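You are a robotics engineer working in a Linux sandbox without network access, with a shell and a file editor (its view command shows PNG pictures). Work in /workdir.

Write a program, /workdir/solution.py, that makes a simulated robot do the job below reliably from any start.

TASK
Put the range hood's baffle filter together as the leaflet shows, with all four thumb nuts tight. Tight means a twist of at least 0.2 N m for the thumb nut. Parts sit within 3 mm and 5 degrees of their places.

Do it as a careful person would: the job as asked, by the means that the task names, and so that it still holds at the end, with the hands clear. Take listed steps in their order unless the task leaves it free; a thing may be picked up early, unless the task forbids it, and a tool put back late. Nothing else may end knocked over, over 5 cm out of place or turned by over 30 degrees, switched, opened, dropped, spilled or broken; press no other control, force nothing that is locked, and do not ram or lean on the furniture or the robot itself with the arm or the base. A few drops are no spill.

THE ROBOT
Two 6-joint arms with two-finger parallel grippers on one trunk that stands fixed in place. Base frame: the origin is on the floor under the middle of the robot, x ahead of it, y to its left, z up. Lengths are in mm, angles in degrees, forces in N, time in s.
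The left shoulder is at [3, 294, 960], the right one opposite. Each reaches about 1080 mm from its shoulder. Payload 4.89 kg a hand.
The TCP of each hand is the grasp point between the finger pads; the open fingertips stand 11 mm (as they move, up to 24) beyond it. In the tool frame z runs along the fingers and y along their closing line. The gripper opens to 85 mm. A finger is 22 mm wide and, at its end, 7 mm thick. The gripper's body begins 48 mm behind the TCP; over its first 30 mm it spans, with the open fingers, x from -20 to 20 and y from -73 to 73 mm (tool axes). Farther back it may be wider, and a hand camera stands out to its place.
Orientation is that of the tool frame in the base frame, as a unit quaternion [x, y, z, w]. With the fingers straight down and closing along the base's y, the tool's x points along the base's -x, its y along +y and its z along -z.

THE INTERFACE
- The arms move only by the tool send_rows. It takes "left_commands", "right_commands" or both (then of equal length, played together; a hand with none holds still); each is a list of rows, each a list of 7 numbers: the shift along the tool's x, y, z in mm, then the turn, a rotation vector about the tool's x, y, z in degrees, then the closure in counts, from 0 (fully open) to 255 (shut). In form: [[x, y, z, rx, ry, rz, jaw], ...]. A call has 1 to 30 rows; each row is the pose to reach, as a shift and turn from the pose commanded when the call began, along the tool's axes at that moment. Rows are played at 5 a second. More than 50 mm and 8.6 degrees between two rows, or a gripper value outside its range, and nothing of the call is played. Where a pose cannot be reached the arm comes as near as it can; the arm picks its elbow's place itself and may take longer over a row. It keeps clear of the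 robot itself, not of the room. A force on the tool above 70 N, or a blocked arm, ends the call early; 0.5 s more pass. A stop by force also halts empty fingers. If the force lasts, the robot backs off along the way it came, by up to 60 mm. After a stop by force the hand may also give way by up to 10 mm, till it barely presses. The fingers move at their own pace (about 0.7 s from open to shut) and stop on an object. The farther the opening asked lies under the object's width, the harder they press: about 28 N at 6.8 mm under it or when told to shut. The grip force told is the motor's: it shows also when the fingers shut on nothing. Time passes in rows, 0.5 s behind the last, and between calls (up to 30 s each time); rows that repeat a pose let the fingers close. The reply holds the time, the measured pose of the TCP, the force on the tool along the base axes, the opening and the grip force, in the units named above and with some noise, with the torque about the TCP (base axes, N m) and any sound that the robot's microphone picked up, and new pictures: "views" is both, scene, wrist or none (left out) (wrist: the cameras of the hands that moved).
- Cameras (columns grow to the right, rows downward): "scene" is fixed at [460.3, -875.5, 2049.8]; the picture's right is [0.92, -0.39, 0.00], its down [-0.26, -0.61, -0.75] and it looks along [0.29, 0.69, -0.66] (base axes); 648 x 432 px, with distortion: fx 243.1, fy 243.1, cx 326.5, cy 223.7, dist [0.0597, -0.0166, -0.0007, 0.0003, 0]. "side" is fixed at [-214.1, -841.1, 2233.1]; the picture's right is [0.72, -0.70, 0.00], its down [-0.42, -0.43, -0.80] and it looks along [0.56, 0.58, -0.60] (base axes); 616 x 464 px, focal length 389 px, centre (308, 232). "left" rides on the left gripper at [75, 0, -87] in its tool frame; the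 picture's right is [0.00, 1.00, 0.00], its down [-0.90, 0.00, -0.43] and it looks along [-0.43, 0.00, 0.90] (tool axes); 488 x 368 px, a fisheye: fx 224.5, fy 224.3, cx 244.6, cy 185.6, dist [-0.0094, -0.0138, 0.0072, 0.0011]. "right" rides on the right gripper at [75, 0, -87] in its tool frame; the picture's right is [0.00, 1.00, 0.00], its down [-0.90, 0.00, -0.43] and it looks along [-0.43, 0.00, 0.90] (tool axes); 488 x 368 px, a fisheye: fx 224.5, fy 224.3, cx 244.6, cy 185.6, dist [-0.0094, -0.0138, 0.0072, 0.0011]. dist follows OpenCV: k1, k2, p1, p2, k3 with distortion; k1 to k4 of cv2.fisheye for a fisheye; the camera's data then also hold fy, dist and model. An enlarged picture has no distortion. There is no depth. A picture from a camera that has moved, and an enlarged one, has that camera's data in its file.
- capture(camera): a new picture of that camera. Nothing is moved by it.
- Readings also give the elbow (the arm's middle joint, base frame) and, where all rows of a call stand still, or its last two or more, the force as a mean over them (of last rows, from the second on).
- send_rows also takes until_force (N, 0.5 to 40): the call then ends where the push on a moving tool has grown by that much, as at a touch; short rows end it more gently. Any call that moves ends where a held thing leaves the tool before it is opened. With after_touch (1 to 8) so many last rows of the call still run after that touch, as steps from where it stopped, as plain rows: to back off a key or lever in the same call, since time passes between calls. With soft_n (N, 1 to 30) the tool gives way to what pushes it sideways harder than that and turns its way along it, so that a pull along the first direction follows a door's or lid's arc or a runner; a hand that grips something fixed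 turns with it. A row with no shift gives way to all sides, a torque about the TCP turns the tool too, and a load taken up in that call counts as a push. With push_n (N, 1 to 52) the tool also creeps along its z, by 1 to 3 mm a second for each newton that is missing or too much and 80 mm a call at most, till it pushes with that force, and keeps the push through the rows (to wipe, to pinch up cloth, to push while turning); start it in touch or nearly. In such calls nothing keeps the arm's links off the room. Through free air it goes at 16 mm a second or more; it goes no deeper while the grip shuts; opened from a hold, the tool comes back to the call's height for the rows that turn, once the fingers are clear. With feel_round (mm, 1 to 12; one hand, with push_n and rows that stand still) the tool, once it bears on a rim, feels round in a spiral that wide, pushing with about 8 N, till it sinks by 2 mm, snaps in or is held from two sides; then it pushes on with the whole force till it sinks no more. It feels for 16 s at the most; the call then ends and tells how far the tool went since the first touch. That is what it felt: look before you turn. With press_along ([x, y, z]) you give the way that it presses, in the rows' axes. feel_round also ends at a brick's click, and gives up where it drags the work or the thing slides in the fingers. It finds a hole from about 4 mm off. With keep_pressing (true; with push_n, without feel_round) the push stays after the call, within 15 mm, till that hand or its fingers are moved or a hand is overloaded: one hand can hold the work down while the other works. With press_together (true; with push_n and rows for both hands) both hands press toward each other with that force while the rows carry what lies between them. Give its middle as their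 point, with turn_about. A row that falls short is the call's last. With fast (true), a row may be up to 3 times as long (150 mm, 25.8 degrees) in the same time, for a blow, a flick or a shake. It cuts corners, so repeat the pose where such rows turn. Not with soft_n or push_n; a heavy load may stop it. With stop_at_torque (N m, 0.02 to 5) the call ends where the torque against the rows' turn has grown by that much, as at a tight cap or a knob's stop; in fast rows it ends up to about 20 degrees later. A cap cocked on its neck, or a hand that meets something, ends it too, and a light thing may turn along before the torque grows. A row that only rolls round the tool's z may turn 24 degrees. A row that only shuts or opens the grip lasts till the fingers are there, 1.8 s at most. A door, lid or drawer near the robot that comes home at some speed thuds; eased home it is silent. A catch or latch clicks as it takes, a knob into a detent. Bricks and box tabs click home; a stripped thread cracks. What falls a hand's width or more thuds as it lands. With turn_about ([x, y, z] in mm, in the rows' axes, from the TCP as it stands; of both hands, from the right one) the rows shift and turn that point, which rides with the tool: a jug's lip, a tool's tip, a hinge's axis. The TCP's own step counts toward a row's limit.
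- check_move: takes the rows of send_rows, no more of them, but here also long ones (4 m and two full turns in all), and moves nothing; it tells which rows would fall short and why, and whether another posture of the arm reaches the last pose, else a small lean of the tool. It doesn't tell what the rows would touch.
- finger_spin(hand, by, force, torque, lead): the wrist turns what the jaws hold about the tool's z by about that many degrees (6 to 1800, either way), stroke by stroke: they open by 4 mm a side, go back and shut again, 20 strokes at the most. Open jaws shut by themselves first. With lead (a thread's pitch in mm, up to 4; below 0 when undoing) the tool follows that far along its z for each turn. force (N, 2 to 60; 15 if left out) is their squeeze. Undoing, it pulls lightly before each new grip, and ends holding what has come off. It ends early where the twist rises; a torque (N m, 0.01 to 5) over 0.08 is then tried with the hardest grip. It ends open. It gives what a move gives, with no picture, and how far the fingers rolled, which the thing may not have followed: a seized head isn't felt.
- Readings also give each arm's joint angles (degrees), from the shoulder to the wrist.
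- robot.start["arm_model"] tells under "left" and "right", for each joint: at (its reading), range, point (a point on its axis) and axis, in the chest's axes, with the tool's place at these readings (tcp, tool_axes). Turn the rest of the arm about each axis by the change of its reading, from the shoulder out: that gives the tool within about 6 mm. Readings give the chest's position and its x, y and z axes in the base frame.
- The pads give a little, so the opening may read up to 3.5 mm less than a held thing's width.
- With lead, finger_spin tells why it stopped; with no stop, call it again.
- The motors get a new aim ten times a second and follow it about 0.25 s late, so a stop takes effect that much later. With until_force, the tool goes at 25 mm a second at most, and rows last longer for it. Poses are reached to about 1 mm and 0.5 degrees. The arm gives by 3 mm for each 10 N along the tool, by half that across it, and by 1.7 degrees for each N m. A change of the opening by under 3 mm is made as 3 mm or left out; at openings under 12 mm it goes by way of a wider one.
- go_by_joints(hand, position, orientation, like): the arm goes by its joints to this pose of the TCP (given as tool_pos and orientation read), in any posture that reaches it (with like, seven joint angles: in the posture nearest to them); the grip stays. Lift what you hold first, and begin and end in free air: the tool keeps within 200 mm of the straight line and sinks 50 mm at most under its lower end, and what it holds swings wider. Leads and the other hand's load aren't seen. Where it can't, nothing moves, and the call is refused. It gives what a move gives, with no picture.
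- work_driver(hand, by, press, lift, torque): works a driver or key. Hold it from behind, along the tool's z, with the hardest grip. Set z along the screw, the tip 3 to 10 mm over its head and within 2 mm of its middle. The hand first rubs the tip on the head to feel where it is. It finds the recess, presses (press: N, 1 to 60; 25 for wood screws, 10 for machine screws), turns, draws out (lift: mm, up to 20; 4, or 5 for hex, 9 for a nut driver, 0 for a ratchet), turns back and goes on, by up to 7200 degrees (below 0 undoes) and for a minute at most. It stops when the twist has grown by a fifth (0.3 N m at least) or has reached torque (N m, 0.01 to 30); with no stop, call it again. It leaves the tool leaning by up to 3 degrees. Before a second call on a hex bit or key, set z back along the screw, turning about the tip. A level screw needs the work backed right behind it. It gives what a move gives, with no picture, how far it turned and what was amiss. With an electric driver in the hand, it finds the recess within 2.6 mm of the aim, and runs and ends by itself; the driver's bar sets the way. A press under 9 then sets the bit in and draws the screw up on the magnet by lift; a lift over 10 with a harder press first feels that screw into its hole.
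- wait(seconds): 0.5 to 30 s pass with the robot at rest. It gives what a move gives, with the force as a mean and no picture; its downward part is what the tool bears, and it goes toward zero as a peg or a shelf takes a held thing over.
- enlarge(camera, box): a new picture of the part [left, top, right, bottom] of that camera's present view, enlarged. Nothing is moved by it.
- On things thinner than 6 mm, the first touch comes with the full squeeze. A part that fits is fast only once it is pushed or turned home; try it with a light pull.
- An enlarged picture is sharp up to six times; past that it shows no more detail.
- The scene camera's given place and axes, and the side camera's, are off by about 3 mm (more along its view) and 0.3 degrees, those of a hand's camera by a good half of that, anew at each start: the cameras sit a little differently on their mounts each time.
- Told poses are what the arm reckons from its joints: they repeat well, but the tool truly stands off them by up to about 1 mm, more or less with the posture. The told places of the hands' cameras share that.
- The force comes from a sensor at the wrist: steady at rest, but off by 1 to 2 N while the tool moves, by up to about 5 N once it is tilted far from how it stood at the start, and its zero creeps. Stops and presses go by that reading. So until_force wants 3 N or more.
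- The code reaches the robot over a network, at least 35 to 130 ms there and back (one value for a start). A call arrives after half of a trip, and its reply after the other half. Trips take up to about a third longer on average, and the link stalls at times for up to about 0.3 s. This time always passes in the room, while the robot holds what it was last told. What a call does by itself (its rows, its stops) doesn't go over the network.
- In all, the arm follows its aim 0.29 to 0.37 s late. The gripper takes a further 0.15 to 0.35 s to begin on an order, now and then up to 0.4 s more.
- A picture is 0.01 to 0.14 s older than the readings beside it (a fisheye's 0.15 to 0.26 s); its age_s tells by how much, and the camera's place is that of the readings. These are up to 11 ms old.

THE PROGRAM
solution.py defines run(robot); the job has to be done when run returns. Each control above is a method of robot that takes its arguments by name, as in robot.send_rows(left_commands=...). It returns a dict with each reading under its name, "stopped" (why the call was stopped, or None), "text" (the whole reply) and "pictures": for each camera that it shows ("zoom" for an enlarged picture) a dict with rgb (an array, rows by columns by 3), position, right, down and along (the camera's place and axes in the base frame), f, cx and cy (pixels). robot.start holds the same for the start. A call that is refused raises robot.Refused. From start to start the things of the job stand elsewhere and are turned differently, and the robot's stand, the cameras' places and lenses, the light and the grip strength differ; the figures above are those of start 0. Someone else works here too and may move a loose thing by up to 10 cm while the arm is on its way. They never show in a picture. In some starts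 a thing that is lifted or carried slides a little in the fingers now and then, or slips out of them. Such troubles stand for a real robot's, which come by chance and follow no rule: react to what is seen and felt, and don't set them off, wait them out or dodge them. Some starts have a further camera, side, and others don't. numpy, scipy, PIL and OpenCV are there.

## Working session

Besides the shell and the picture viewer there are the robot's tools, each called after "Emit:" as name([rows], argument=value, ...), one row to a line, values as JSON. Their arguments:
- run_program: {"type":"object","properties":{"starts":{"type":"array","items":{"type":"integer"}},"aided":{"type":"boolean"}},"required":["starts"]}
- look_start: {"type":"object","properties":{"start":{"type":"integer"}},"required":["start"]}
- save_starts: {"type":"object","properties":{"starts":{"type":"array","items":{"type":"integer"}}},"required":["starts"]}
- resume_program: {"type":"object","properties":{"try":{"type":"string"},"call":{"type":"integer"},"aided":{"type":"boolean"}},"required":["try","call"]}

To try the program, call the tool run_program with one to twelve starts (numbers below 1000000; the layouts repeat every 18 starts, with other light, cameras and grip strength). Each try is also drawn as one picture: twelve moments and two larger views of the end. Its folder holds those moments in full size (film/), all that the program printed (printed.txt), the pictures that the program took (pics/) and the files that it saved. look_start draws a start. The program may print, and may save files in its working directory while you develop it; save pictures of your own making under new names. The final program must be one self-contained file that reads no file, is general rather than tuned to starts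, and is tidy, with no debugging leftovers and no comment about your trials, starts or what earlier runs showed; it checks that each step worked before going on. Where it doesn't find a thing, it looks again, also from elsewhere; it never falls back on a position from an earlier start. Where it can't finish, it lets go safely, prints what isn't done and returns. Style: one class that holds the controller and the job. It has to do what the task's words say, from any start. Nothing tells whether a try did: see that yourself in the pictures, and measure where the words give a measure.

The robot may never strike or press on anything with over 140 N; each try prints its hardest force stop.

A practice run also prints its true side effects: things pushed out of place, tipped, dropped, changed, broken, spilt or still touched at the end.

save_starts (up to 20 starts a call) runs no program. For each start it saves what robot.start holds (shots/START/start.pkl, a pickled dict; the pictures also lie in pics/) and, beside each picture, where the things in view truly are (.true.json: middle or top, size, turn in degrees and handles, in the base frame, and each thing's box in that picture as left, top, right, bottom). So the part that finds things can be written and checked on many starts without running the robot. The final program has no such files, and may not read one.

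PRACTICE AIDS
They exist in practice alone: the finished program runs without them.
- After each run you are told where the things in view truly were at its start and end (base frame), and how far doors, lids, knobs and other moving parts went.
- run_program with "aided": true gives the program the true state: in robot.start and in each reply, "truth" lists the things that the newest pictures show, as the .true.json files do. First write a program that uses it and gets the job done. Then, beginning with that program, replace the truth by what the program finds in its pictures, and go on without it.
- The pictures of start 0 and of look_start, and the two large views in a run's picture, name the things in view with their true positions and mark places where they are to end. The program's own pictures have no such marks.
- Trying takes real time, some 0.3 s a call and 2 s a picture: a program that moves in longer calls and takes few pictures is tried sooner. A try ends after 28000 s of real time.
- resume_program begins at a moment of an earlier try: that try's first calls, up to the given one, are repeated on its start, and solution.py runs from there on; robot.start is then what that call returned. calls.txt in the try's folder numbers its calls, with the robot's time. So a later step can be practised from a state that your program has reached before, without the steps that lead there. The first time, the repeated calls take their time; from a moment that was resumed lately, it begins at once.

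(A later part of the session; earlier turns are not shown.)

```bash
cd /workdir && ls && cat vis.py
```

```text
ba.py
dev.py
explib.py
geo1.py
mont.py
pics
runs
shots
solution.py
start0
t1.py
t2.py
t3.py
t4.py
tr.py
v
vis.py
import cv2
import numpy as np
from scipy.optimize import least_squares
from scipy.spatial.transform import Rotation

# ---------------------------------------------------------------- poses

UP = np.array([0.0, 0.0, 1.0])


def pose(place=(0, 0, 0), turn=None):
    """A 4 x 4 pose from a place and a rotation matrix."""
    result = np.eye(4)
    result[:3, 3] = place
    if turn is not None:
        result[:3, :3] = turn
    return result


def rotation(vector):
    """The matrix of a rotation vector in degrees."""
    return Rotation.from_rotvec(vector, degrees=True).as_matrix()


def rotation_vector(matrix):
    return Rotation.from_matrix(matrix[:3, :3]).as_rotvec(degrees=True)


def level(x, y, z, yaw=0.0):
    """The pose of a thing that lies flat."""
    return pose((x, y, z), rotation([0, 0, yaw]))


def yaw_of(where):
    return np.degrees(np.arctan2(where[1, 0], where[0, 0]))


def tilt_of(where):
    return np.degrees(np.arccos(np.clip(where[2, 2], -1, 1)))


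def apply(where, points):
    return np.asarray(points, float) @ where[:3, :3].T + where[:3, 3]


def nudged(where, step):
    """The pose shifted by step[:3] and turned by step[3:], both in the base's axes."""
    return pose(where[:3, 3] + step[:3], rotation(step[3:]) @ where[:3, :3])


def inverse(where):
    return np.linalg.inv(where)

# ---------------------------------------------------------------- shapes


def line(a, b, weight=1.0, spacing=2.5):
    """Samples of a straight edge. Columns: point, tangent, the way it must face, weight."""
    a, b = np.array(a, float), np.array(b, float)
    length = np.linalg.norm(b - a)
    count = max(2, int(length / spacing))
    shares = ((np.arange(count) + 0.5) / count)[:, None]
    rest = np.r_[(b - a) / length, UP, weight]
    return np.hstack([a + shares * (b - a), np.tile(rest, (count, 1))])


def ring(x, y, z, radius, count, weight=1.0, foot=False):
    """Samples of a level circle; the foot of a cylinder shows on its near side only."""
    angle = np.arange(count) * 2 * np.pi / count
    out = np.stack([np.cos(angle), np.sin(angle), 0 * angle], 1)
    facing = out if foot else np.tile(UP, (count, 1))
    return np.hstack([(x, y, z) + radius * out, np.cross(UP, out), facing, np.full((count, 1), weight)])


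def mirrored(edges, boxes):
    """A whole shape from the quarter at positive x and y."""
    edges, boxes = np.vstack(edges), np.array(boxes, float).reshape(-1, 2, 3)
    signs = [np.array([sx, sy, 1.0]) for sx in (1, -1) for sy in (1, -1)]
    return {"edges": np.vstack([edges * np.r_[s, s, s, 1] for s in signs]),
            "boxes": np.unique(np.sort(np.vstack([boxes * s for s in signs]), axis=1), axis=0)}


def frame_edges(d):
    top, rib = d['top'], d['rib']
    edges = [line((d['wo'], 0, top), (d['wo'], 134, top), 0.5), line((d['wf'], 0, 0), (d['wf'], 134, 0), 0.5),
             line((d['wi'], 0, top), (d['wi'], 114, top), 0.5), line((d['fi'], 0, d['floor']), (d['fi'], 124, d['floor'])),
             line((d['bu'], 114, top), (d['bu'], 134, top)), line((52, d['bv'], top), (76, d['bv'], top)),
             line((52, d['end'], top), (80, d['end'], top)),
             line((0, d['ci'], d['cz']), (44, d['ci'], d['cz'])), line((0, d['co'], d['cz']), (44, d['co'], d['cz'])),
             ring(d['su'], d['sv'], d['sz'], d['sr'], 10)]
    boxes = [[(76, -134, 0), (80, 134, top)], [(44, -134, 0), (76, 134, d['floor'])], [(52, 114, 0), (76, 134, top)],
             [(-44, 125, 0), (44, 134, d['cz'])], [(65, 120, 0), (71, 126, 44)]]
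    for y in (d['p']/2, d['p']*1.5):
        edges += [line((55, y + side, rib), (76, y + side, rib)) for side in (-d['rw'], d['rw'])]
        boxes.append([(46, y - 2.5, 0), (76, y + 2.5, rib)])
    return mirrored(edges, boxes)

FD=dict(top=25.4,rib=23.7,wo=80,wf=80,wi=76,fi=44,floor=3.1,bu=52,bv=113.8,end=134,ci=124.4,co=134,cz=10.2,su=68,sv=123,sz=44.4,sr=2,p=46,rw=2.6)

def trough_shape(d):
    return mirrored([line((0, d['o'], 15), (75, d['o'], 15)), line((0, d['i'], 15), (75, d['i'], 15)), line((0, d['f'], 0), (75, d['f'], 0),.5),
                     line((d['e'], 0, d['t']), (d['e'], 16, d['t']), 2, 1.5)],
                    [[(-75, 16.8, 0), (75, 18, 15)], [(-75, -18, 0), (75, 18, 1.2)]])
TD=dict(o=18,i=16.8,f=18,e=75,t=1.2)
def cover_shape(d):
    return mirrored([line((0, d['o'], 15), (75, d['o'], 15)),line((0, d['f'], 0), (75, d['f'], 0),.5), line((d['e'], 0, 15), (d['e'], 17, 15), 1, 1.5), ring(d['h'],0,15,d['r'],10,1)],
                    [[(-75, -18, 0), (75, 18, 15)]])
CD=dict(o=18,f=18,e=75,h=51,r=3)
def bar_shape(d):
    return mirrored([line((0, d['o'], 9), (134, d['o'], 9)),line((0, d['f'], 0), (134, d['f'], 0)), line((d['e'], 0, 9), (d['e'], 8, 9), 2, 1.5),line((d['e'], 0, 0), (d['e'], 8, 0), 2, 1.5), ring(d['h'],0,9,d['r'],12,1)],
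                    [[(-134, -8, 0), (134, 8, 9)]])
BD=dict(o=8,f=8,e=134,h=123,r=4)
def nut_shape(d):
    return {'edges':np.vstack([ring(0,0,15,d['o'],48),ring(0,0,0,d['f'],48,foot=True),ring(0,0,15,d['r'],16)]),'boxes':np.array([[(-9.5,-9.5,0),(9.5,9.5,15)]],float)}
ND=dict(o=13.3,f=13.3,r=3.1)
SHAPES={'frame':frame_edges(FD),'trough':trough_shape(TD),'cover':cover_shape(CD),'bar':bar_shape(BD),'nut':nut_shape(ND)}

def fingertip(opening):
    """How far the fingertips stand beyond the TCP at this opening."""
    return np.interp(opening, [0, 25, 36, 48, 58, 72, 85], [24.2, 23.8, 22.9, 21.2, 19.2, 15.5, 11.0])


def hand_boxes(opening):
    """Boxes round the fingers, their links and the gripper's body, in the tool frame."""
    half, tip = opening / 2, fingertip(opening)
    right = np.array([[(-12, half - 1, tip - 40), (12, half + 8.5, tip + 0.5)],
                      [(-14, half + 4, tip - 58), (14, half + 18, tip - 24)],
                      [(-20, half / 2 + 6, -90), (20, half + 33, tip - 46)],
                      [(-40, 0, -140), (24, 42, -52)]])
    return np.sort(np.vstack([right, right * (1, -1, 1)]), axis=1)

# ---------------------------------------------------------------- pictures


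def project(view, points):
    """The pixels of base-frame points."""
    local = (points - view["camera"][:3, 3]) @ view["camera"][:3, :3]
    if view["dist"] is None:
        flat = local[..., :2] / np.maximum(local[..., 2:], 1e-3)
    else:
        radius = np.hypot(local[..., 0], local[..., 1]) + 1e-9
        angle = np.arctan2(radius, local[..., 2])
        bent = angle * np.polyval(np.r_[view["dist"][::-1], 1], angle ** 2)
        flat = local[..., :2] * (bent / radius)[..., None]
    return flat * view["focal"] + view["centre"]


def in_picture(view, pixels, margin):
    height, width = view["rgb"].shape[:2]
    inside = np.all((pixels > margin) & (pixels < np.array([width, height]) - 1 - margin), axis=-1)
    if view["dist"] is not None:
        inside &= np.linalg.norm(pixels - view["centre"], axis=-1) < width / 2 - 5 - margin
    return inside


def unhidden(view, points, solids):
    """Which points the camera sees past the solids, given as pairs of pose and boxes."""
    seen = np.ones(len(points), bool)
    for where, boxes in [(view["tool"], hand_boxes(view["opening"]))] + list(solids):
        back = inverse(where)
        eye = apply(back, view["camera"][:3, 3])
        rays = apply(back, points) - eye
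        scale = 1 / np.where(np.abs(rays) < 1e-9, 1e-9, rays)
        for low, high in boxes:
            a, b = (low + 0.25 - eye) * scale, (high - 0.25 - eye) * scale
            enter, leave = np.minimum(a, b).max(1), np.maximum(a, b).min(1)
            seen &= ~((enter < leave) & (enter < 1) & (leave > 0))
    return seen


def sample(image, pixels):
    pixels = pixels.astype(np.float32)
    return cv2.remap(image, pixels[..., 0], pixels[..., 1], cv2.INTER_LINEAR, borderMode=cv2.BORDER_REPLICATE)


PROFILE_STEP = 0.5


def edge_profiles(view, shape, where, solids, reach):
    """For each visible edge sample, the picture's contrast along the edge's normal, reach mm to either side."""
    edges = shape["edges"]
    points = apply(where, edges[:, :3])
    to_eye = view["camera"][:3, 3] - points
    seen = np.sum(edges[:, 6:9] @ where[:3, :3].T * to_eye, 1) > 0
    seen &= in_picture(view, project(view, points), 4)
    seen &= unhidden(view, points, [(where, shape["boxes"])] + list(solids))
    if seen.sum() < 8:
        return None
    edges, points = edges[seen], points[seen]
    pixels = project(view, points)
    along = project(view, points + 0.5 * edges[:, 3:6] @ where[:3, :3].T) - pixels
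    along /= np.linalg.norm(along, axis=1, keepdims=True) + 1e-9
    normal = along[:, ::-1] * (1, -1)
    slope = np.stack([np.sum((project(view, apply(nudged(where, step), edges[:, :3])) - pixels) * normal, 1) / 0.05
                      for step in 0.05 * np.eye(6)], 1)
    per_mm = view["focal"][0] / np.linalg.norm(to_eye[seen], axis=1)
    count = int(np.ceil((reach * per_mm.max() + 3) / PROFILE_STEP))
    offsets = np.arange(-count - 1, count + 2) * PROFILE_STEP
    grid = pixels[:, None] + offsets[None, :, None] * normal[:, None]
    colours = np.mean([sample(view["smooth"], grid + shift * (per_mm[:, None] * along)[:, None])
                       for shift in (-0.6, -0.3, 0, 0.3, 0.6)], axis=0)
    change = (colours[:, 2:] - colours[:, :-2]) / (2 * PROFILE_STEP)
    grey = change.mean(2)
    contrast = np.sqrt(grey ** 2 + 1.0 * (change[..., 0] - change[..., 2]) ** 2)
    contrast /= colours.mean((1, 2))[:, None] + 30
    contrast *= in_picture(view, grid[:, 1:-1], 1)
    return {"local": edges[:, :3], "weight": edges[:, 9], "pixels": pixels, "normal": normal, "slope": slope,
            "per_mm": per_mm, "offsets": offsets[1:-1], "contrast": contrast, "index": np.flatnonzero(seen)}


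def strength(contrast):
    return contrast / (contrast + 0.05)


def best_step(profile, steps, blur):
    """Of the trial steps, the one that lays the most edge samples on contrast."""
    score = strength(profile["contrast"]).astype(np.float32)
    score = cv2.GaussianBlur(score, (0, 1), max(blur * np.median(profile["per_mm"]), 0.4) / PROFILE_STEP)
    index = np.rint((steps @ profile["slope"].T - profile["offsets"][0]) / PROFILE_STEP).astype(int)
    index = np.clip(index, 0, score.shape[1] - 1)
    return steps[np.argmax(score[np.arange(len(score)), index] @ profile["weight"])]


def nearest_edges(profile, expected, gate):
    """For each sample, the offset and the strength of the best contrast peak near the expected offset."""
    contrast, offsets = profile["contrast"], profile["offsets"]
    before, here, after = contrast[:, :-2], contrast[:, 1:-1], contrast[:, 2:]
    peak = (here >= before) & (here > after)
    at = offsets[1:-1] + PROFILE_STEP * 0.5 * (before - after) / np.minimum(before - 2 * here + after, -1e-9)
    score = np.where(peak, strength(here) * np.exp(-0.5 * ((at - expected[:, None]) / gate[:, None]) ** 2), 0)
    rows, best = np.arange(len(score)), score.argmax(1)
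    return np.where(score[rows, best] > 1e-4, at[rows, best], expected), score[rows, best]


def fit(view, shape, guess, solids=(), reach=4.0, swing=3.0, loose=(0.3, 0.1)):
    """Lay a shape on the picture's edges.

    It is searched for within reach mm and swing degrees of the guess; its height and tilt
    give by about loose (mm, degrees). Returns None where too little of it is in view.
    """
    where = guess
    size = np.abs(shape["edges"][:, :2]).max()
    while reach > 0.7:
        profile = edge_profiles(view, shape, where, solids, 1.5 * reach + np.radians(swing) * size)
        if profile is None:
            return None
        shifts, turns = np.linspace(-reach, reach, 13), np.linspace(-swing, swing, 11 if swing else 1)
        steps = np.stack(np.meshgrid(shifts, shifts, 0, 0, 0, turns), -1).reshape(-1, 6)
        where = nudged(where, best_step(profile, steps, reach / 8))
        reach, swing = reach / 3.5, swing / 3.5
    prior = 1 / np.array([20, 20, loose[0], loose[1], loose[1], 10 if size > 20 else 0.01]) ** 2
    for gates in ((1.0, 0.7, 0.5), (0.5, 0.35, 0.3, 0.3)):
        profile = edge_profiles(view, shape, where, solids, 2.5)
        if profile is None:
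            return None
        so_far = np.r_[0, 0, where[2, 3] - guess[2, 3], rotation_vector(where @ inverse(guess))[:2], 0]
        step, slope = np.zeros(6), profile["slope"]
        for gate in gates:
            width = np.hypot(gate * profile["per_mm"], 0.6)
            found, score = nearest_edges(profile, slope @ step, width)
            weight = profile["weight"] * score / (0.25 * np.hypot(profile["per_mm"], 2.5)) ** 2
            normal = slope.T @ (slope * weight[:, None]) + np.diag(prior)
            step = np.linalg.solve(normal, slope.T @ (weight * found) - prior * so_far)
        where = nudged(where, step)
    return {"pose": where, "quality": np.average(score, weights=profile["weight"]), "share": len(score) / len(shape["edges"]),
            "sigma": np.sqrt(np.diag(np.linalg.inv(normal))), "local": profile["local"], "normal": profile["normal"],
            "pixels": profile["pixels"] + found[:, None] * profile["normal"], "weight": weight, "index": profile["index"], "score": score}

def make_view(p,tool,opening,mount=np.eye(4)):
    axes=Rotation.from_matrix(np.stack([p['right'],p['down'],p['along']],1)).as_matrix()
    rgb=np.asarray(p['rgb'])
    return dict(rgb=rgb,smooth=cv2.GaussianBlur(rgb.astype(np.float32),(0,0),0.7),camera=pose(p['position'],axes)@mount,tool=tool,opening=opening,
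      focal=np.array([p['f'],p.get('fy',p['f'])]),centre=np.array([p['cx'],p['cy']])-0.6,dist=np.array(p['dist']) if p.get('model')=='fisheye' else None)


CELL = 2.0


def top_view(view, height, solids=()):
    """The picture laid flat at this height: where each cell lies, how unlike wood and how dark it is, and if it is seen."""
    eye = view["camera"][:3, 3]
    span = min(1.25 * (eye[2] - height), 420)
    offsets = np.arange(-span, span, CELL)
    points = np.stack(np.meshgrid(eye[0] + offsets, eye[1] + offsets, height), -1)[:, :, 0]
    pixels = project(view, points)
    seen = in_picture(view, pixels, 1)
    seen[seen] = unhidden(view, points[seen], solids)
    colour = sample(view["smooth"], pixels) + 4
    warmth = (colour[..., 0] - colour[..., 2]) / (colour[..., 0] + colour[..., 2])
    light = colour.mean(2)
    wooden = seen & (warmth > np.percentile(warmth[seen], 70)) & (light > np.percentile(light[seen], 30))
    if wooden.sum() < 50:
        wooden = seen
    foreign = np.clip((0.85 - warmth / np.median(warmth[wooden])) / 0.35, 0, 1)
    dark = np.clip((0.68 - light / np.median(light[wooden])) / 0.2, 0, 1)
    return {"points": points, "seen": seen, "foreign": foreign, "dark": dark, "light": light}


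# Outlines seen from above, as boxes (x from, x to, y from, y to): those that show the thing and those that show wood.
OUTLINES = {
    "channel": (12, 0.68, [(-72, 72, -15, 15)], [(-70, 70, 23, 29), (-70, 70, -29, -23), (81, 89, -14, 14), (-89, -81, -14, 14)]),
    "bar": (9, 0.68, [(-131, 131, -5, 5)], [(-130, 130, 13, 19), (-130, 130, -19, -13), (139, 149, -6, 6), (-149, -139, -6, 6)]),
    "frame": (18, 0.68, [(52, 76, -130, 130), (-76, -52, -130, 130), (-40, 40, 127, 132), (-40, 40, -132, -127)],
              [(88, 96, -130, 130), (-96, -88, -130, 130), (-76, 76, 142, 150), (-76, 76, -150, -142)]),
}


def box_means(image, box):
    """For every cell, the image's mean over a box placed relative to that cell."""
    x0, x1, y0, y1 = np.rint(np.array(box) / CELL).astype(int)
    means = cv2.blur(image, (x1 - x0 + 1, y1 - y0 + 1), anchor=(0, 0))
    return cv2.warpAffine(means, np.float32([[1, 0, -x0], [0, 1, -y0]]), image.shape[::-1], borderValue=0.5)


def peaks(score, least, apart):
    """The cells, best first, where the score is at least so high and the highest within apart mm."""
    size = 2 * int(apart / CELL) + 1
    rows, columns = np.nonzero((score >= least) & (score >= cv2.dilate(score, np.ones((size, size), np.uint8))))
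    return sorted(zip(rows, columns), key=lambda cell: -score[cell])


def find_outlines(flat, names):
    """Places where the named outlines stand out from the wood: (name, x, y, yaw, score)."""
    image = np.where(flat["seen"], flat["foreign"], 0.5).astype(np.float32)
    pad = image.shape[0] // 5
    image = cv2.copyMakeBorder(image, pad, pad, pad, pad, cv2.BORDER_CONSTANT, value=0.5)
    size = image.shape[::-1]
    best = {name: np.full(image.shape, -1, np.float32) for name in names}
    best_yaw = {name: np.zeros(image.shape) for name in names}
    for yaw in np.arange(-90, 90, 2.5):
        turn = cv2.getRotationMatrix2D((size[0] / 2, size[1] / 2), yaw, 1)
        turned = cv2.warpAffine(image, turn, size, borderValue=0.5)
        for name in names:
            thing, wood = (sum(box_means(turned, box) for box in boxes) / len(boxes) for boxes in OUTLINES[name][2:])
            score = cv2.warpAffine(thing - wood, turn, size, flags=cv2.INTER_LINEAR | cv2.WARP_INVERSE_MAP)
            best_yaw[name][score > best[name]] = yaw
            best[name] = np.maximum(best[name], score)
    corner = flat["points"][0, 0]
    return [(name, corner[0] + (column - pad) * CELL, corner[1] + (row - pad) * CELL, best_yaw[name][row, column], best[name][row, column])
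            for name in names for row, column in peaks(best[name], OUTLINES[name][1], 12)]


def find_discs(flat):
    """Places of dark grey discs of a nut's size."""
    image = np.where(flat["seen"], flat["foreign"] * (0.3 + 0.7 * flat["dark"]), 0.4).astype(np.float32)
    radius = np.hypot(*np.mgrid[-12:13, -12:13]) * CELL
    inner, outer = (radius > 7) & (radius <= 12.5), (radius >= 18) & (radius <= 23)
    score = cv2.filter2D(image, -1, inner / inner.sum()) - 2 * cv2.filter2D(np.where(flat['seen'],flat['foreign'],.3).astype(np.float32), -1, outer / outer.sum())
    return [("nut", *flat["points"][cell][:2], 0.0, score[cell]) for cell in peaks(score, 0.35, 12)]


def hole_contrast(view, where, x, z):
    """How much darker than its surroundings a part is at both places (+-x, 0, z) that the camera sees."""
    contrasts = []
    for side in (-x, x):
        points = apply(where, np.vstack([ring(side, 0, z, radius, 12)[:, :3] for radius in (1.2, 7)]))
        pixels = project(view, points)
        if in_picture(view, pixels, 1).all() and unhidden(view, points, []).all():
            light = sample(view["smooth"], pixels[None])[0].mean(1)
            contrasts.append(1 - light[:12].mean() / np.median(light[12:]))
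    return np.mean(contrasts) if contrasts else None
```

```bash
cd /workdir && cat dev.py explib.py t4.py tr.py mont.py; cat solution.py
```

```text
import pickle,json,numpy as np,cv2
from vis import *
from mont import mont
c,s=np.cos(np.radians(25.46)),np.sin(np.radians(25.46))
CAM=pose((75,0,-87),np.array([[0,1,0],[-c,0,-s],[-s,0,c]]).T)
def load(f,opening=85,mount=np.eye(4)):
    if f.endswith('.pkl'): p=pickle.load(open(f,'rb'))
    else:
        p=json.load(open(f[:-4]+'.json')); p['rgb']=cv2.imread(f)[...,::-1].copy()
    v=make_view(p,np.eye(4),opening); v['tool']=v['camera']@inverse(CAM); v['camera']=v['camera']@mount; v['truth']=p.get('truth'); return v
def draw(v,fits,scale=2,hand=False):
    im=cv2.resize(v['rgb'][...,::-1],None,fx=scale,fy=scale,interpolation=cv2.INTER_CUBIC)
    for r in fits:
        if r is None: continue
        for q,sc in zip((project(v,apply(r['pose'],r['local']))+.5)*scale-.5,r['score']):
            cv2.circle(im,(int(q[0]*8),int(q[1]*8)),8,(0,255,0) if sc>.2 else (0,0,255),-1,cv2.LINE_AA,3)
    if hand:
        g=np.stack(np.meshgrid(np.arange(-500,400,4.),np.arange(-500,500,4.),150),-1).reshape(-1,3); P=apply(v['tool'],g)
        for q in project(v,P[~unhidden(v,P,[])]): cv2.circle(im,(int(q[0]*scale),int(q[1]*scale)),0,(255,0,255))
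    return im
KIND={'filter frame':'frame','grease trough':'trough','baffle cover':'cover','clamp bar':'bar','thumb nut':'nut'}
def truth(s):
    import glob
    T={}
    for f in glob.glob(f'shots/{s%18}/pics/*.true.json'):
        for t in json.load(open(f))['things']:
            k=KIND[t['name']]; T[(k,tuple(t['centre']))]=(k,level(*t['centre'][:2],740,t['yaw']+(0 if k=='bar' else 90)))
    return list(T.values())
def show(w): return np.round(np.r_[w[:3,3],rotation_vector(w@inverse(level(0,0,0,yaw_of(w))))[:2],yaw_of(w)],2)
np.set_printoptions(suppress=True,linewidth=200)
import numpy as np, cv2, pickle
from scipy.spatial.transform import Rotation as Rot
def down(yaw=0,pitch=0):
    R0=np.array([[-1,0,0],[0,1,0],[0,0,-1.]])
    return Rot.from_euler('z',yaw,degrees=True).as_matrix()@Rot.from_euler('y',-pitch,degrees=True).as_matrix()@R0
class X:
    def __init__(s,robot):
        s.r=robot; s.last=robot.start; s.jaw={'left':0,'right':0}; s.n=0
    def pose(s,h):
        return np.array(s.last[h+'_tool_pos'],float),Rot.from_quat(s.last[h+'_orientation']).as_matrix()
    def move(s,h,p,R=None,step=40,**kw):
        p0,R0=s.pose(h)
        if R is None: R=R0
        d=R0.T@(np.array(p)-p0); rv=Rot.from_matrix(R0.T@R).as_rotvec(degrees=True)
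        n=max(1,int(np.ceil(max(np.linalg.norm(d)/step,np.linalg.norm(rv)/8))))
        if n>30:
            s.move(h,p0+R0@d*0.5,R0@Rot.from_rotvec(rv*.5,degrees=True).as_matrix(),step,**kw); return s.move(h,p,R,step,**kw)
        rows=[[*map(float,d*i/n),*map(float,rv*i/n),s.jaw[h]] for i in range(1,n+1)]
        s.last=s.r.send_rows(**{h+'_commands':rows},**kw)
        print('move',h,np.round(p,1),'->',s.last[h+'_tool_pos'],s.last['stopped'],s.last[h+'_contact_force'],s.last[h+'_joint angles'],s.last['clock'])
        return s.last
    def save(s,name,p):
        cv2.imwrite(name+'.png',p['rgb'][...,::-1]); pickle.dump(p,open(name+'.pkl','wb'))
    def cap(s,cam,name):
        r=s.r.capture(camera=cam); s.save(name,r['pictures'][cam]); return r
    def zoom(s,cam,box,name):
        r=s.r.enlarge(camera=cam,box=box); p=r['pictures']['zoom']; s.save(name,p); return r
from dev import *
import time,collections
st=collections.defaultdict(list)
for s in (0,2,9,13,17,6):
    T=truth(s); got=set()
    for n in 'sl0 sl1 sr0 sr1 sr2 fr0'.split():
        v=load(f'runs/006_start{s}/{n}.pkl'); t0=time.time()
        fl=top_view(v,752); C=find_outlines(fl,['channel','bar','frame'])+find_discs(top_view(v,754)); t1=time.time()
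        for name,x,y,yaw,sc in C:
            i=min(range(len(T)),key=lambda i:np.hypot(*(T[i][1][:2,3]-(x,y)))); d=np.hypot(*(T[i][1][:2,3]-(x,y))); k=T[i][0]
            ok=d<20 and (k==name or (name=='channel' and k in('trough','cover')))
            g=level(x,y,740,yaw); ex=[]
            for kk in (['trough','cover'] if name=='channel' else [name]):
                r=fit(v,SHAPES[kk],g,reach=7,swing=0 if kk=='nut' else 3,loose=(2,.3)); ex+=[r['quality'],r['share']] if r else [0,0]
            if name=='channel': ex.append(hole_contrast(v,r['pose'],51,15) or 0)
            if not ok: print('FALSE',s,n,name,round(x),round(y),round(sc,2),np.round(ex,2),k,round(d))
            else: got.add(i); st[k].append([sc,d,np.hypot(*(T[i][1][:2,3]-r['pose'][:2,3])),*ex])
    print(s,'missing',[(T[i][0],T[i][1][:2,3]) for i in range(len(T)) if i not in got],round(t1-t0,2))
for k in st: print(k,len(st[k]),'\n',np.percentile(st[k],[0,10,50,90,100],axis=0).round(2))
import json,pickle,glob
for s in range(18):
    d=pickle.load(open(f'shots/{s}/start.pkl','rb'))
    print('START',s,d['left_tool_pos'],d['right_tool_pos'],d['chest position'],d['chest axes'][0],list(d['pictures']), d['left_joint angles'],d['right_joint angles'], d['left_orientation'],d['right_orientation'])
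    T={}
    for f in glob.glob(f'shots/{s}/pics/*.true.json'):
        for t in json.load(open(f))['things']:
            T[(t['name'],tuple(t['centre']))]=t
    by={}
    for (n,c),t in T.items(): by.setdefault(n,[]).append(t)
    for n in by: print('  ',n,by[n][0]['size'],by[n][0]['foot_top_z'],[(int(t['centre'][0]),int(t['centre'][1]),int(t['yaw']))+((t['tilt'],) if t['tilt'] else ()) for t in by[n]])
import sys,cv2,numpy as np
def mont(files,out,cols=3,scale=1.0):
    ims=[cv2.imread(f) if isinstance(f,str) else f for f in files]
    ims=[cv2.resize(i,None,fx=scale,fy=scale,interpolation=cv2.INTER_CUBIC if scale>=1 else cv2.INTER_AREA) for i in ims]
    H=max(i.shape[0] for i in ims);W=max(i.shape[1] for i in ims)
    rows=(len(ims)+cols-1)//cols
    M=np.zeros((rows*H,cols*W,3),np.uint8)
    for k,i in enumerate(ims):
        M[k//cols*H:k//cols*H+i.shape[0],k%cols*W:k%cols*W+i.shape[1]]=i
    cv2.imwrite(out,M)
if __name__=='__main__':
    mont(sys.argv[4:],sys.argv[1],int(sys.argv[2]),float(sys.argv[3]))
import numpy as np, cv2, pickle
from scipy.spatial.transform import Rotation as Rot
def down(yaw=0,pitch=0):
    R0=np.array([[-1,0,0],[0,1,0],[0,0,-1.]])
    return Rot.from_euler('z',yaw,degrees=True).as_matrix()@Rot.from_euler('y',-pitch,degrees=True).as_matrix()@R0
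class X:
    def __init__(s,robot):
        s.r=robot; s.last=robot.start; s.jaw={'left':0,'right':0}; s.n=0
    def pose(s,h):
        return np.array(s.last[h+'_tool_pos'],float),Rot.from_quat(s.last[h+'_orientation']).as_matrix()
    def move(s,h,p,R=None,step=40,**kw):
        p0,R0=s.pose(h)
        if R is None: R=R0
        d=R0.T@(np.array(p)-p0); rv=Rot.from_matrix(R0.T@R).as_rotvec(degrees=True)
        n=max(1,int(np.ceil(max(np.linalg.norm(d)/step,np.linalg.norm(rv)/8))))
        if n>30:
            s.move(h,p0+R0@d*0.5,R0@Rot.from_rotvec(rv*.5,degrees=True).as_matrix(),step,**kw); return s.move(h,p,R,step,**kw)
        rows=[[*map(float,d*i/n),*map(float,rv*i/n),s.jaw[h]] for i in range(1,n+1)]
        s.last=s.r.send_rows(**{h+'_commands':rows},**kw)
        print('move',h,np.round(p,1),'->',s.last[h+'_tool_pos'],s.last['stopped'],s.last[h+'_contact_force'],s.last[h+'_joint angles'],s.last['clock'])
        return s.last
    def save(s,name,p):
        cv2.imwrite(name+'.png',p['rgb'][...,::-1]); pickle.dump(p,open(name+'.pkl','wb'))
    def cap(s,cam,name):
        r=s.r.capture(camera=cam); s.save(name,r['pictures'][cam]); return r
    def zoom(s,cam,box,name):
        r=s.r.enlarge(camera=cam,box=box); p=r['pictures']['zoom']; s.save(name,p); return r
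def run(robot):
    x=X(robot); h='right'
    log=[]
    def hold(h): x.last=robot.send_rows(**{h+'_commands':[[0,0,0,0,0,0,x.jaw[h]]]})
    def cap(h,name):
        hold(h); r=robot.capture(camera=h); p=dict(r['pictures'][h]); p['truth']=r.get('truth'); p['tool']=x.pose(h); p['width']=x.last[h+'_gripper_width']
        pickle.dump(p,open(name+'.pkl','wb'))
    x.move('left',[760,110,1000],down(0,5)); cap('left','sl0')
    x.move('left',[840,110,960],down(0,22)); cap('left','sl1')
    x.move('left',[450,350,1050],down(0,0))
    x.move(h,[780,-480,1000],down(0,5)); cap(h,'sr0')
    x.move(h,[900,-480,960],down(0,15)); cap(h,'sr1')
    x.move(h,[780,-180,1000],down(0,5)); cap(h,'sr2')
    T=robot.start['truth']; f=[t for t in T if t['name']=='filter frame'][0]
    c=np.array(f['centre']); yaw=(f['yaw']%180)-90
    for i,dy in enumerate([0,-70,70]):
        x.move(h,[c[0]-20,c[1],880],down(yaw+dy,0)); cap(h,f'fr{i}')
    x.move(h,[c[0],c[1]-46,840],down(yaw,0)); cap(h,'fr3')
    if abs(c[0]-856)<1:
        rng=np.random.default_rng(0); cum=np.zeros(6)
        x.move(h,[820,-250,850],down(0,0))
        for i in range(70):
            d=np.zeros(6); k=i%5
            if k==0: d=np.r_[rng.normal(0,8,2),-15,0,0,rng.normal(0,2)]
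            if k==1: d=np.r_[rng.normal(0,.7,2),0,0,0,rng.normal(0,.3)]
            if k>1: d[2]=5
            x.last=robot.send_rows(right_commands=[[*map(float,d),0]]*2)
            log.append((d,x.last['right_tool_pos'],x.last['right_orientation'],x.last['right_joint angles']))
        pickle.dump(log,open('log.pkl','wb'))
```

View /workdir/start0/pics/000_side.png

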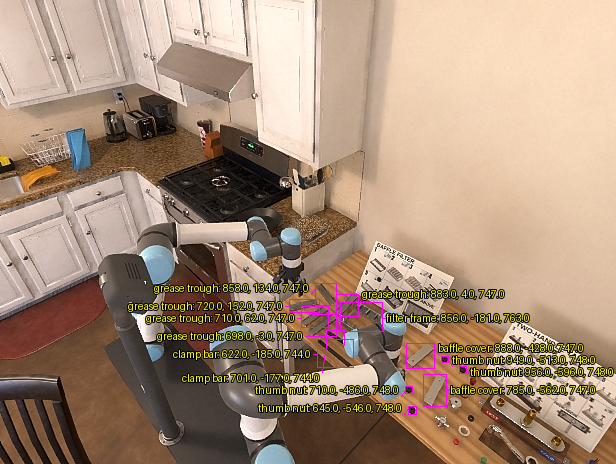

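```bash
cd /workdir && python3 tr.py | grep -v START | cut -c1-200 | sed 's/\[[0-9., ]*\] \[[0-9., ]*\]//' ; python3 tr.py | grep START | cut -c1-130; ls v runs runs/00[2-4]*
```

```text
   filter frame  [(856, -181, 95)]
   grease trough  [(698, -3, -93), (710, 62, -92), (720, 152, -116), (883, 4, -82), (858, 134, 165)]
   baffle cover  [(738, -364, -91), (695, -428, -85), (785, -562, -81), (888, -428, -95)]
   clamp bar  [(622, -185, -89), (701, -177, -83)]
   thumb nut  [(710, -486, 149), (645, -546, -91), (956, -596, 23), (949, -513, -76)]
   filter frame  [(812, -198, -91)]
   grease trough  [(735, 6, -91), (714, 101, -101), (677, 180, -84), (906, 176, -75), (905, 82, -95)]
   baffle cover  [(694, -386, -88), (753, -477, -115), (908, -382, -82), (920, -593, 91)]
   clamp bar  [(606, -98, 88), (693, -183, -90)]
   thumb nut  [(713, -560, -18), (649, -296, -14), (1047, -470, 70), (641, -575, -21)]
   filter frame  [(886, -241, -95)]
   grease trough  [(773, -62, -88), (750, 40, -107), (858, 139, 90), (941, -25, -92), (1008, 59, 91)]
   baffle cover  [(760, -425, -91), (743, -509, -88), (962, -423, -89), (885, -564, -172)]
   clamp bar  [(699, -251, -96), (747, -247, -90)]
   thumb nut  [(997, -628, 80), (706, -620, -163), (717, -570, -101), (810, -566, -171)]
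   filter frame  [(822, -151, -89)]
   grease trough  [(716, 29, -83), (716, 99, -86), (695, 192, -63), (889, 44, -96), (924, 143, -71)]
   baffle cover  [(690, -333, -86), (700, -428, -88), (875, -325, -88), (896, -413, -85)]
   clamp bar  [(633, -152, -100), (708, -147, -91)]
   thumb nut  [(640, -545, 107), (929, -515, -147), (822, -511, -131), (718, -507, 8)]
   filter frame  [(863, -177, -90)]
   grease trough  [(905, 155, 117), (695, 59, -87), (691, 137, -80), (890, -5, -88), (970, 69, -91)]
   baffle cover  [(716, -374, -95), (708, -456, -84), (886, -381, -88), (909, -459, -84)]
   clamp bar  [(748, -129, -91), (666, -176, 92)]
   thumb nut  [(1050, -478, 41), (933, -586, 132), (802, -577, 117), (634, -518, -150)]
   filter frame  [(847, -175, -89)]
   grease trough  [(724, -2, -87), (710, 62, -92), (704, 133, -98), (959, 98, -179), (865, 110, 24)]
   baffle cover  [(776, -377, -89), (780, -454, -88), (805, -529, 85), (993, -497, 58)]
   clamp bar  [(620, -198, -90), (692, -204, -100)]
   thumb nut  [(667, -409, 170), (974, -378, -93), (642, -526, -37), (819, -590, 7)]
   filter frame  [(874, -135, -89)]
   grease trough  [(710, 45, -89), (682, 117, -101), (689, 222, 78), (894, 51, -86), (1017, 149, 83)]
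   baffle cover  [(722, -325, -91), (717, -385, -85), (890, -325, -88), (943, -401, -106)]
   clamp bar  [(623, -135, -88), (735, -150, -86)]
   thumb nut  [(700, -448, -10), (628, -527, 112), (819, -446, 129), (605, -354, 23)]
   filter frame  [(849, -189, -85)]
   grease trough  [(719, -6, -89), (747, 75, -93), (698, 175, -87), (915, 20, -85), (928, 139, 155)]
   baffle cover  [(700, -379, -93), (646, -519, 174), (875, -376, -84), (877, -440, -88)]
   clamp bar  [(629, -192, -93), (707, -194, -80)]
   thumb nut  [(954, -567, 80), (844, -523, 21), (924, -494, 129), (723, -478, -101)]
   filter frame  [(817, -149, -91)]
   grease trough  [(683, 47, -98), (710, 112, -92), (889, 178, 78), (861, 36, -84), (890, 105, -93)]
   baffle cover  [(719, -322, -89), (748, -426, -100), (915, -333, -94), (974, -418, -103)]
   clamp bar  [(638, -133, -87), (701, -143, -88)]
   thumb nut  [(636, -397, 88), (735, -506, 124), (792, -535, -55), (861, -497, -96)]
   filter frame  [(823, -190, 97)]
   grease trough  [(691, -7, -90), (768, 53, -91), (698, 167, 54), (890, -5, -88), (969, 136, 47)]
   baffle cover  [(710, -375, -91), (693, -436, -85), (883, -373, -90), (886, -435, -93)]
   clamp bar  [(616, -182, -88), (695, -207, -93)]
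   thumb nut  [(867, -578, 6), (976, -496, -79), (874, -501, 160), (621, -556, 65)]
   filter frame  [(817, -190, -89)]
   grease trough  [(716, 0, -96), (712, 74, -88), (660, 180, -41), (890, -5, -88), (894, 97, 66)]
   baffle cover  [(720, -387, -79), (687, -516, -154), (890, -375, -88), (907, -525, -11)]
   clamp bar  [(619, -199, -86), (697, -196, -92)]
   thumb nut  [(831, -547, -171), (839, -604, -162), (992, -500, -36), (1065, -413, 127)]
   filter frame  [(804, -193, -85)]
   grease trough  [(696, -4, -88), (740, 89, -96), (742, 182, -104), (893, -7, -93), (979, 127, 106)]
   baffle cover  [(710, -375, -91), (758, -487, -84), (898, -382, -97), (950, -507, 85)]
   clamp bar  [(654, -194, -92), (601, -232, -93)]
   thumb nut  [(634, -435, -112), (852, -587, -25), (729, -564, 75), (1069, -565, 76)]
   filter frame  [(823, -187, -91)]
   grease trough  [(710, -5, -89), (710, 62, -92), (700, 152, -84), (907, -3, -100), (919, 107, 96)]
   baffle cover  [(640, -309, -180), (702, -431, -94), (905, -384, -88), (890, -469, -85)]
   clamp bar  [(609, -60, -92), (698, -187, -88)]
   thumb nut  [(715, -492, -134), (936, -531, -85), (727, -359, -5), (1033, -487, -64)]
   filter frame  [(858, -179, -94)]
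   grease trough  [(710, -5, -89), (889, 32, 69), (700, 199, -80), (916, 189, -106), (737, 116, 89)]
   baffle cover  [(692, -375, -86), (695, -522, -4), (861, -372, -85), (901, -443, -93)]
   clamp bar  [(635, -178, -85), (692, -202, -86)]
   thumb nut  [(637, -506, -177), (883, -518, -149), (817, -563, -127), (943, -594, -114)]
   filter frame  [(840, -190, -80)]
   grease trough  [(685, -1, -95), (678, 66, -92), (685, 191, -86), (934, 148, -70), (878, -1, -93)]
   baffle cover  [(689, -379, -92), (709, -486, 137), (897, -376, -91), (961, -456, -67)]
   clamp bar  [(649, -187, -95), (701, -176, -88)]
   thumb nut  [(848, -580, 87), (827, -497, -53), (746, -591, 10), (902, -564, -143)]
   filter frame  [(820, -180, -92)]
   grease trough  [(684, -8, -89), (719, 150, -162), (935, 168, 98), (890, -5, -88), (954, 62, -100)]
   baffle cover  [(720, -385, -92), (679, -446, -94), (671, -521, -76), (856, -485, -85)]
   clamp bar  [(632, -198, -86), (694, -203, -90)]
   thumb nut  [(758, -594, -135), (937, -542, -178), (693, -593, 83), (921, -402, 122)]
   filter frame  [(820, -194, -99)]
   grease trough  [(686, -7, -93), (719, 55, -91), (782, 169, 54), (895, -5, -88), (901, 71, -90)]
   baffle cover  [(700, -394, -94), (762, -498, -93), (962, -384, -93), (682, -588, 86)]
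   clamp bar  [(628, -200, -93), (685, -191, -92)]
   thumb nut  [(946, -595, -95), (996, -444, 105), (895, -526, -41), (655, -479, -175)]
   filter frame  [(825, -193, -88)]
   grease trough  [(715, -14, -89), (714, 63, -91), (741, 170, 124), (904, 17, -95), (929, 116, 76)]
   baffle cover  [(618, -264, 173), (684, -466, 14), (861, -412, 76), (996, -520, 118)]
   clamp bar  [(602, -26, 93), (679, -186, -87)]
   thumb nut  [(705, -587, -82), (790, -587, 115), (773, -508, -3), (881, -484, -56)]
START 0 [558.0, 48.7, 1054.4] [512.8, -463.5, 1030.0] [-0.1, 0.1, 960.0] [1.0, 0.0, 0.0] ['scene', 'right', 'left', 'side'] [24.2,
START 1 [558.3, -50.5, 1043.3] [513.6, -616.3, 984.4] [-0.1, -0.1, 959.9] [1.0, 0.0, 0.0] ['scene', 'right', 'left', 'side'] [32.1
START 2 [560.3, 6.8, 1050.5] [450.4, -441.3, 994.3] [0.0, 0.1, 960.0] [1.0, -0.0002, 0.0] ['scene', 'right', 'left', 'side'] [27.6
START 3 [559.4, 35.9, 1023.6] [534.5, -414.1, 1073.4] [-0.0, 0.2, 959.9] [1.0, 0.0, 0.0] ['scene', 'right', 'left', 'side'] [25.3,
START 4 [556.6, 63.8, 1045.7] [608.9, -528.2, 1033.5] [-0.1, 0.0, 960.2] [1.0, -0.0002, 0.0] ['scene', 'right', 'left', 'side'] [2
START 5 [555.5, 73.7, 1068.2] [464.5, -460.4, 1055.3] [0.0, -0.2, 960.0] [1.0, -0.0002, 0.0] ['scene', 'right', 'left', 'side'] [2
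START 6 [556.4, 64.8, 1068.1] [603.1, -447.4, 1006.2] [0.0, 0.0, 960.1] [1.0, 0.0, 0.0] ['scene', 'right', 'left', 'side'] [22.9, 
START 7 [559.0, 38.7, 1082.1] [502.7, -400.1, 1002.9] [-0.0, 0.2, 960.1] [1.0, 0.0, 0.0] ['scene', 'right', 'left', 'side'] [25.0,
START 8 [557.0, 62.0, 1019.8] [516.2, -452.5, 1071.7] [0.1, -0.0, 960.0] [1.0, 0.0, 0.0] ['scene', 'right', 'left', 'side'] [23.1,
START 9 [644.3, 59.6, 1011.8] [475.3, -538.0, 1071.1] [0.1, -0.2, 960.1] [1.0, -0.0002, 0.0] ['scene', 'right', 'left', 'side'] [2
START 10 [560.4, 12.8, 1058.4] [526.3, -486.9, 1054.1] [0.1, 0.0, 960.0] [1.0, 0.0, 0.0] ['scene', 'right', 'left', 'side'] [27.1,
START 11 [556.4, 63.9, 1032.3] [548.5, -477.9, 1050.1] [-0.1, 0.0, 960.0] [1.0, -0.0002, 0.0] ['scene', 'right', 'left', 'side'] [
START 12 [602.7, 23.5, 990.0] [561.0, -438.9, 1040.5] [-0.1, 0.1, 960.0] [1.0, 0.0, 0.0] ['scene', 'right', 'left', 'side'] [24.6,
START 13 [554.8, 79.5, 1045.6] [513.7, -585.4, 1055.8] [-0.1, -0.1, 960.0] [1.0, -0.0002, 0.0] ['scene', 'right', 'left', 'side'] 
START 14 [560.4, 4.4, 1038.4] [587.5, -518.4, 995.1] [-0.3, 0.1, 959.9] [1.0, -0.0002, 0.0] ['scene', 'right', 'left', 'side'] [27
START 15 [558.1, 52.0, 1037.0] [509.4, -470.2, 1021.5] [0.1, -0.0, 960.2] [1.0, 0.0, 0.0] ['scene', 'right', 'left', 'side'] [24.0
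START 16 [560.1, -25.2, 1060.7] [404.6, -435.3, 1036.1] [-0.0, 0.1, 960.1] [1.0, 0.0, 0.0] ['scene', 'right', 'left', 'side'] [30.
START 17 [554.8, 79.0, 1010.5] [516.0, -575.4, 1044.5] [0.1, -0.1, 960.2] [1.0, -0.0002, 0.0] ['scene', 'right', 'left', 'side'] [
runs:
002_start0
003_start0
004_start0
005_start0
006_start0
006_start13
006_start17
006_start2
006_start6
006_start9

runs/002_start0:
calls.txt
cover.pkl
cover.png
coverz.pkl
coverz.png
film
film.png
frame.pkl
frame.png
frame2.pkl
frame2.png
frame2z.pkl
frame2z.png
framez.pkl
framez.png
leaf.pkl
leaf.png
leafz.pkl
leafz.png
nut.pkl
nut.png
nutz.pkl
nutz.png
pics
printed.txt
solution.py
trough.pkl
trough.png
troughz.pkl
troughz.png

runs/003_start0:
calls.txt
f1.pkl
f1.png
f1a.pkl
f1a.png
f1b.pkl
f1b.png
f2.pkl
f2.png
f2a.pkl
f2a.png
f2b.pkl
f2b.png
film
film.png
leaf.pkl
leaf.png
leafz0.pkl
leafz0.png
leafz1.pkl
leafz1.png
leafz2.pkl
leafz2.png
leafz3.pkl
leafz3.png
leafz4.pkl
leafz4.png
leafz5.pkl
leafz5.png
pics
printed.txt
solution.py

runs/004_start0:
calls.txt
f1.pkl
f1.png
f1a.pkl
f1a.png
f1b.pkl
f1b.png
f2.pkl
f2.png
f2a.pkl
f2a.png
f2b.pkl
f2b.png
f2c.pkl
f2c.png
f3.pkl
f3.png
f3a.pkl
f3a.png
f3b.pkl
f3b.png
f3c.pkl
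f3c.png
f4.pkl
f4.png
f4a.pkl
f4a.png
f4b.pkl
f4b.png
f5.pkl
f5.png
f5a.pkl
f5a.png
f5b.pkl
f5b.png
film
film.png
leaf.pkl
leaf.png
leafz0.pkl
leafz0.png
leafz1.pkl
leafz1.png
leafz2.pkl
leafz2.png
leafz3.pkl
leafz3.png
leafz4.pkl
leafz4.png
leafz5.pkl
leafz5.png
pics
printed.txt
solution.py

v:
a.png
all_left.png
all_right.png
all_scene.png
```

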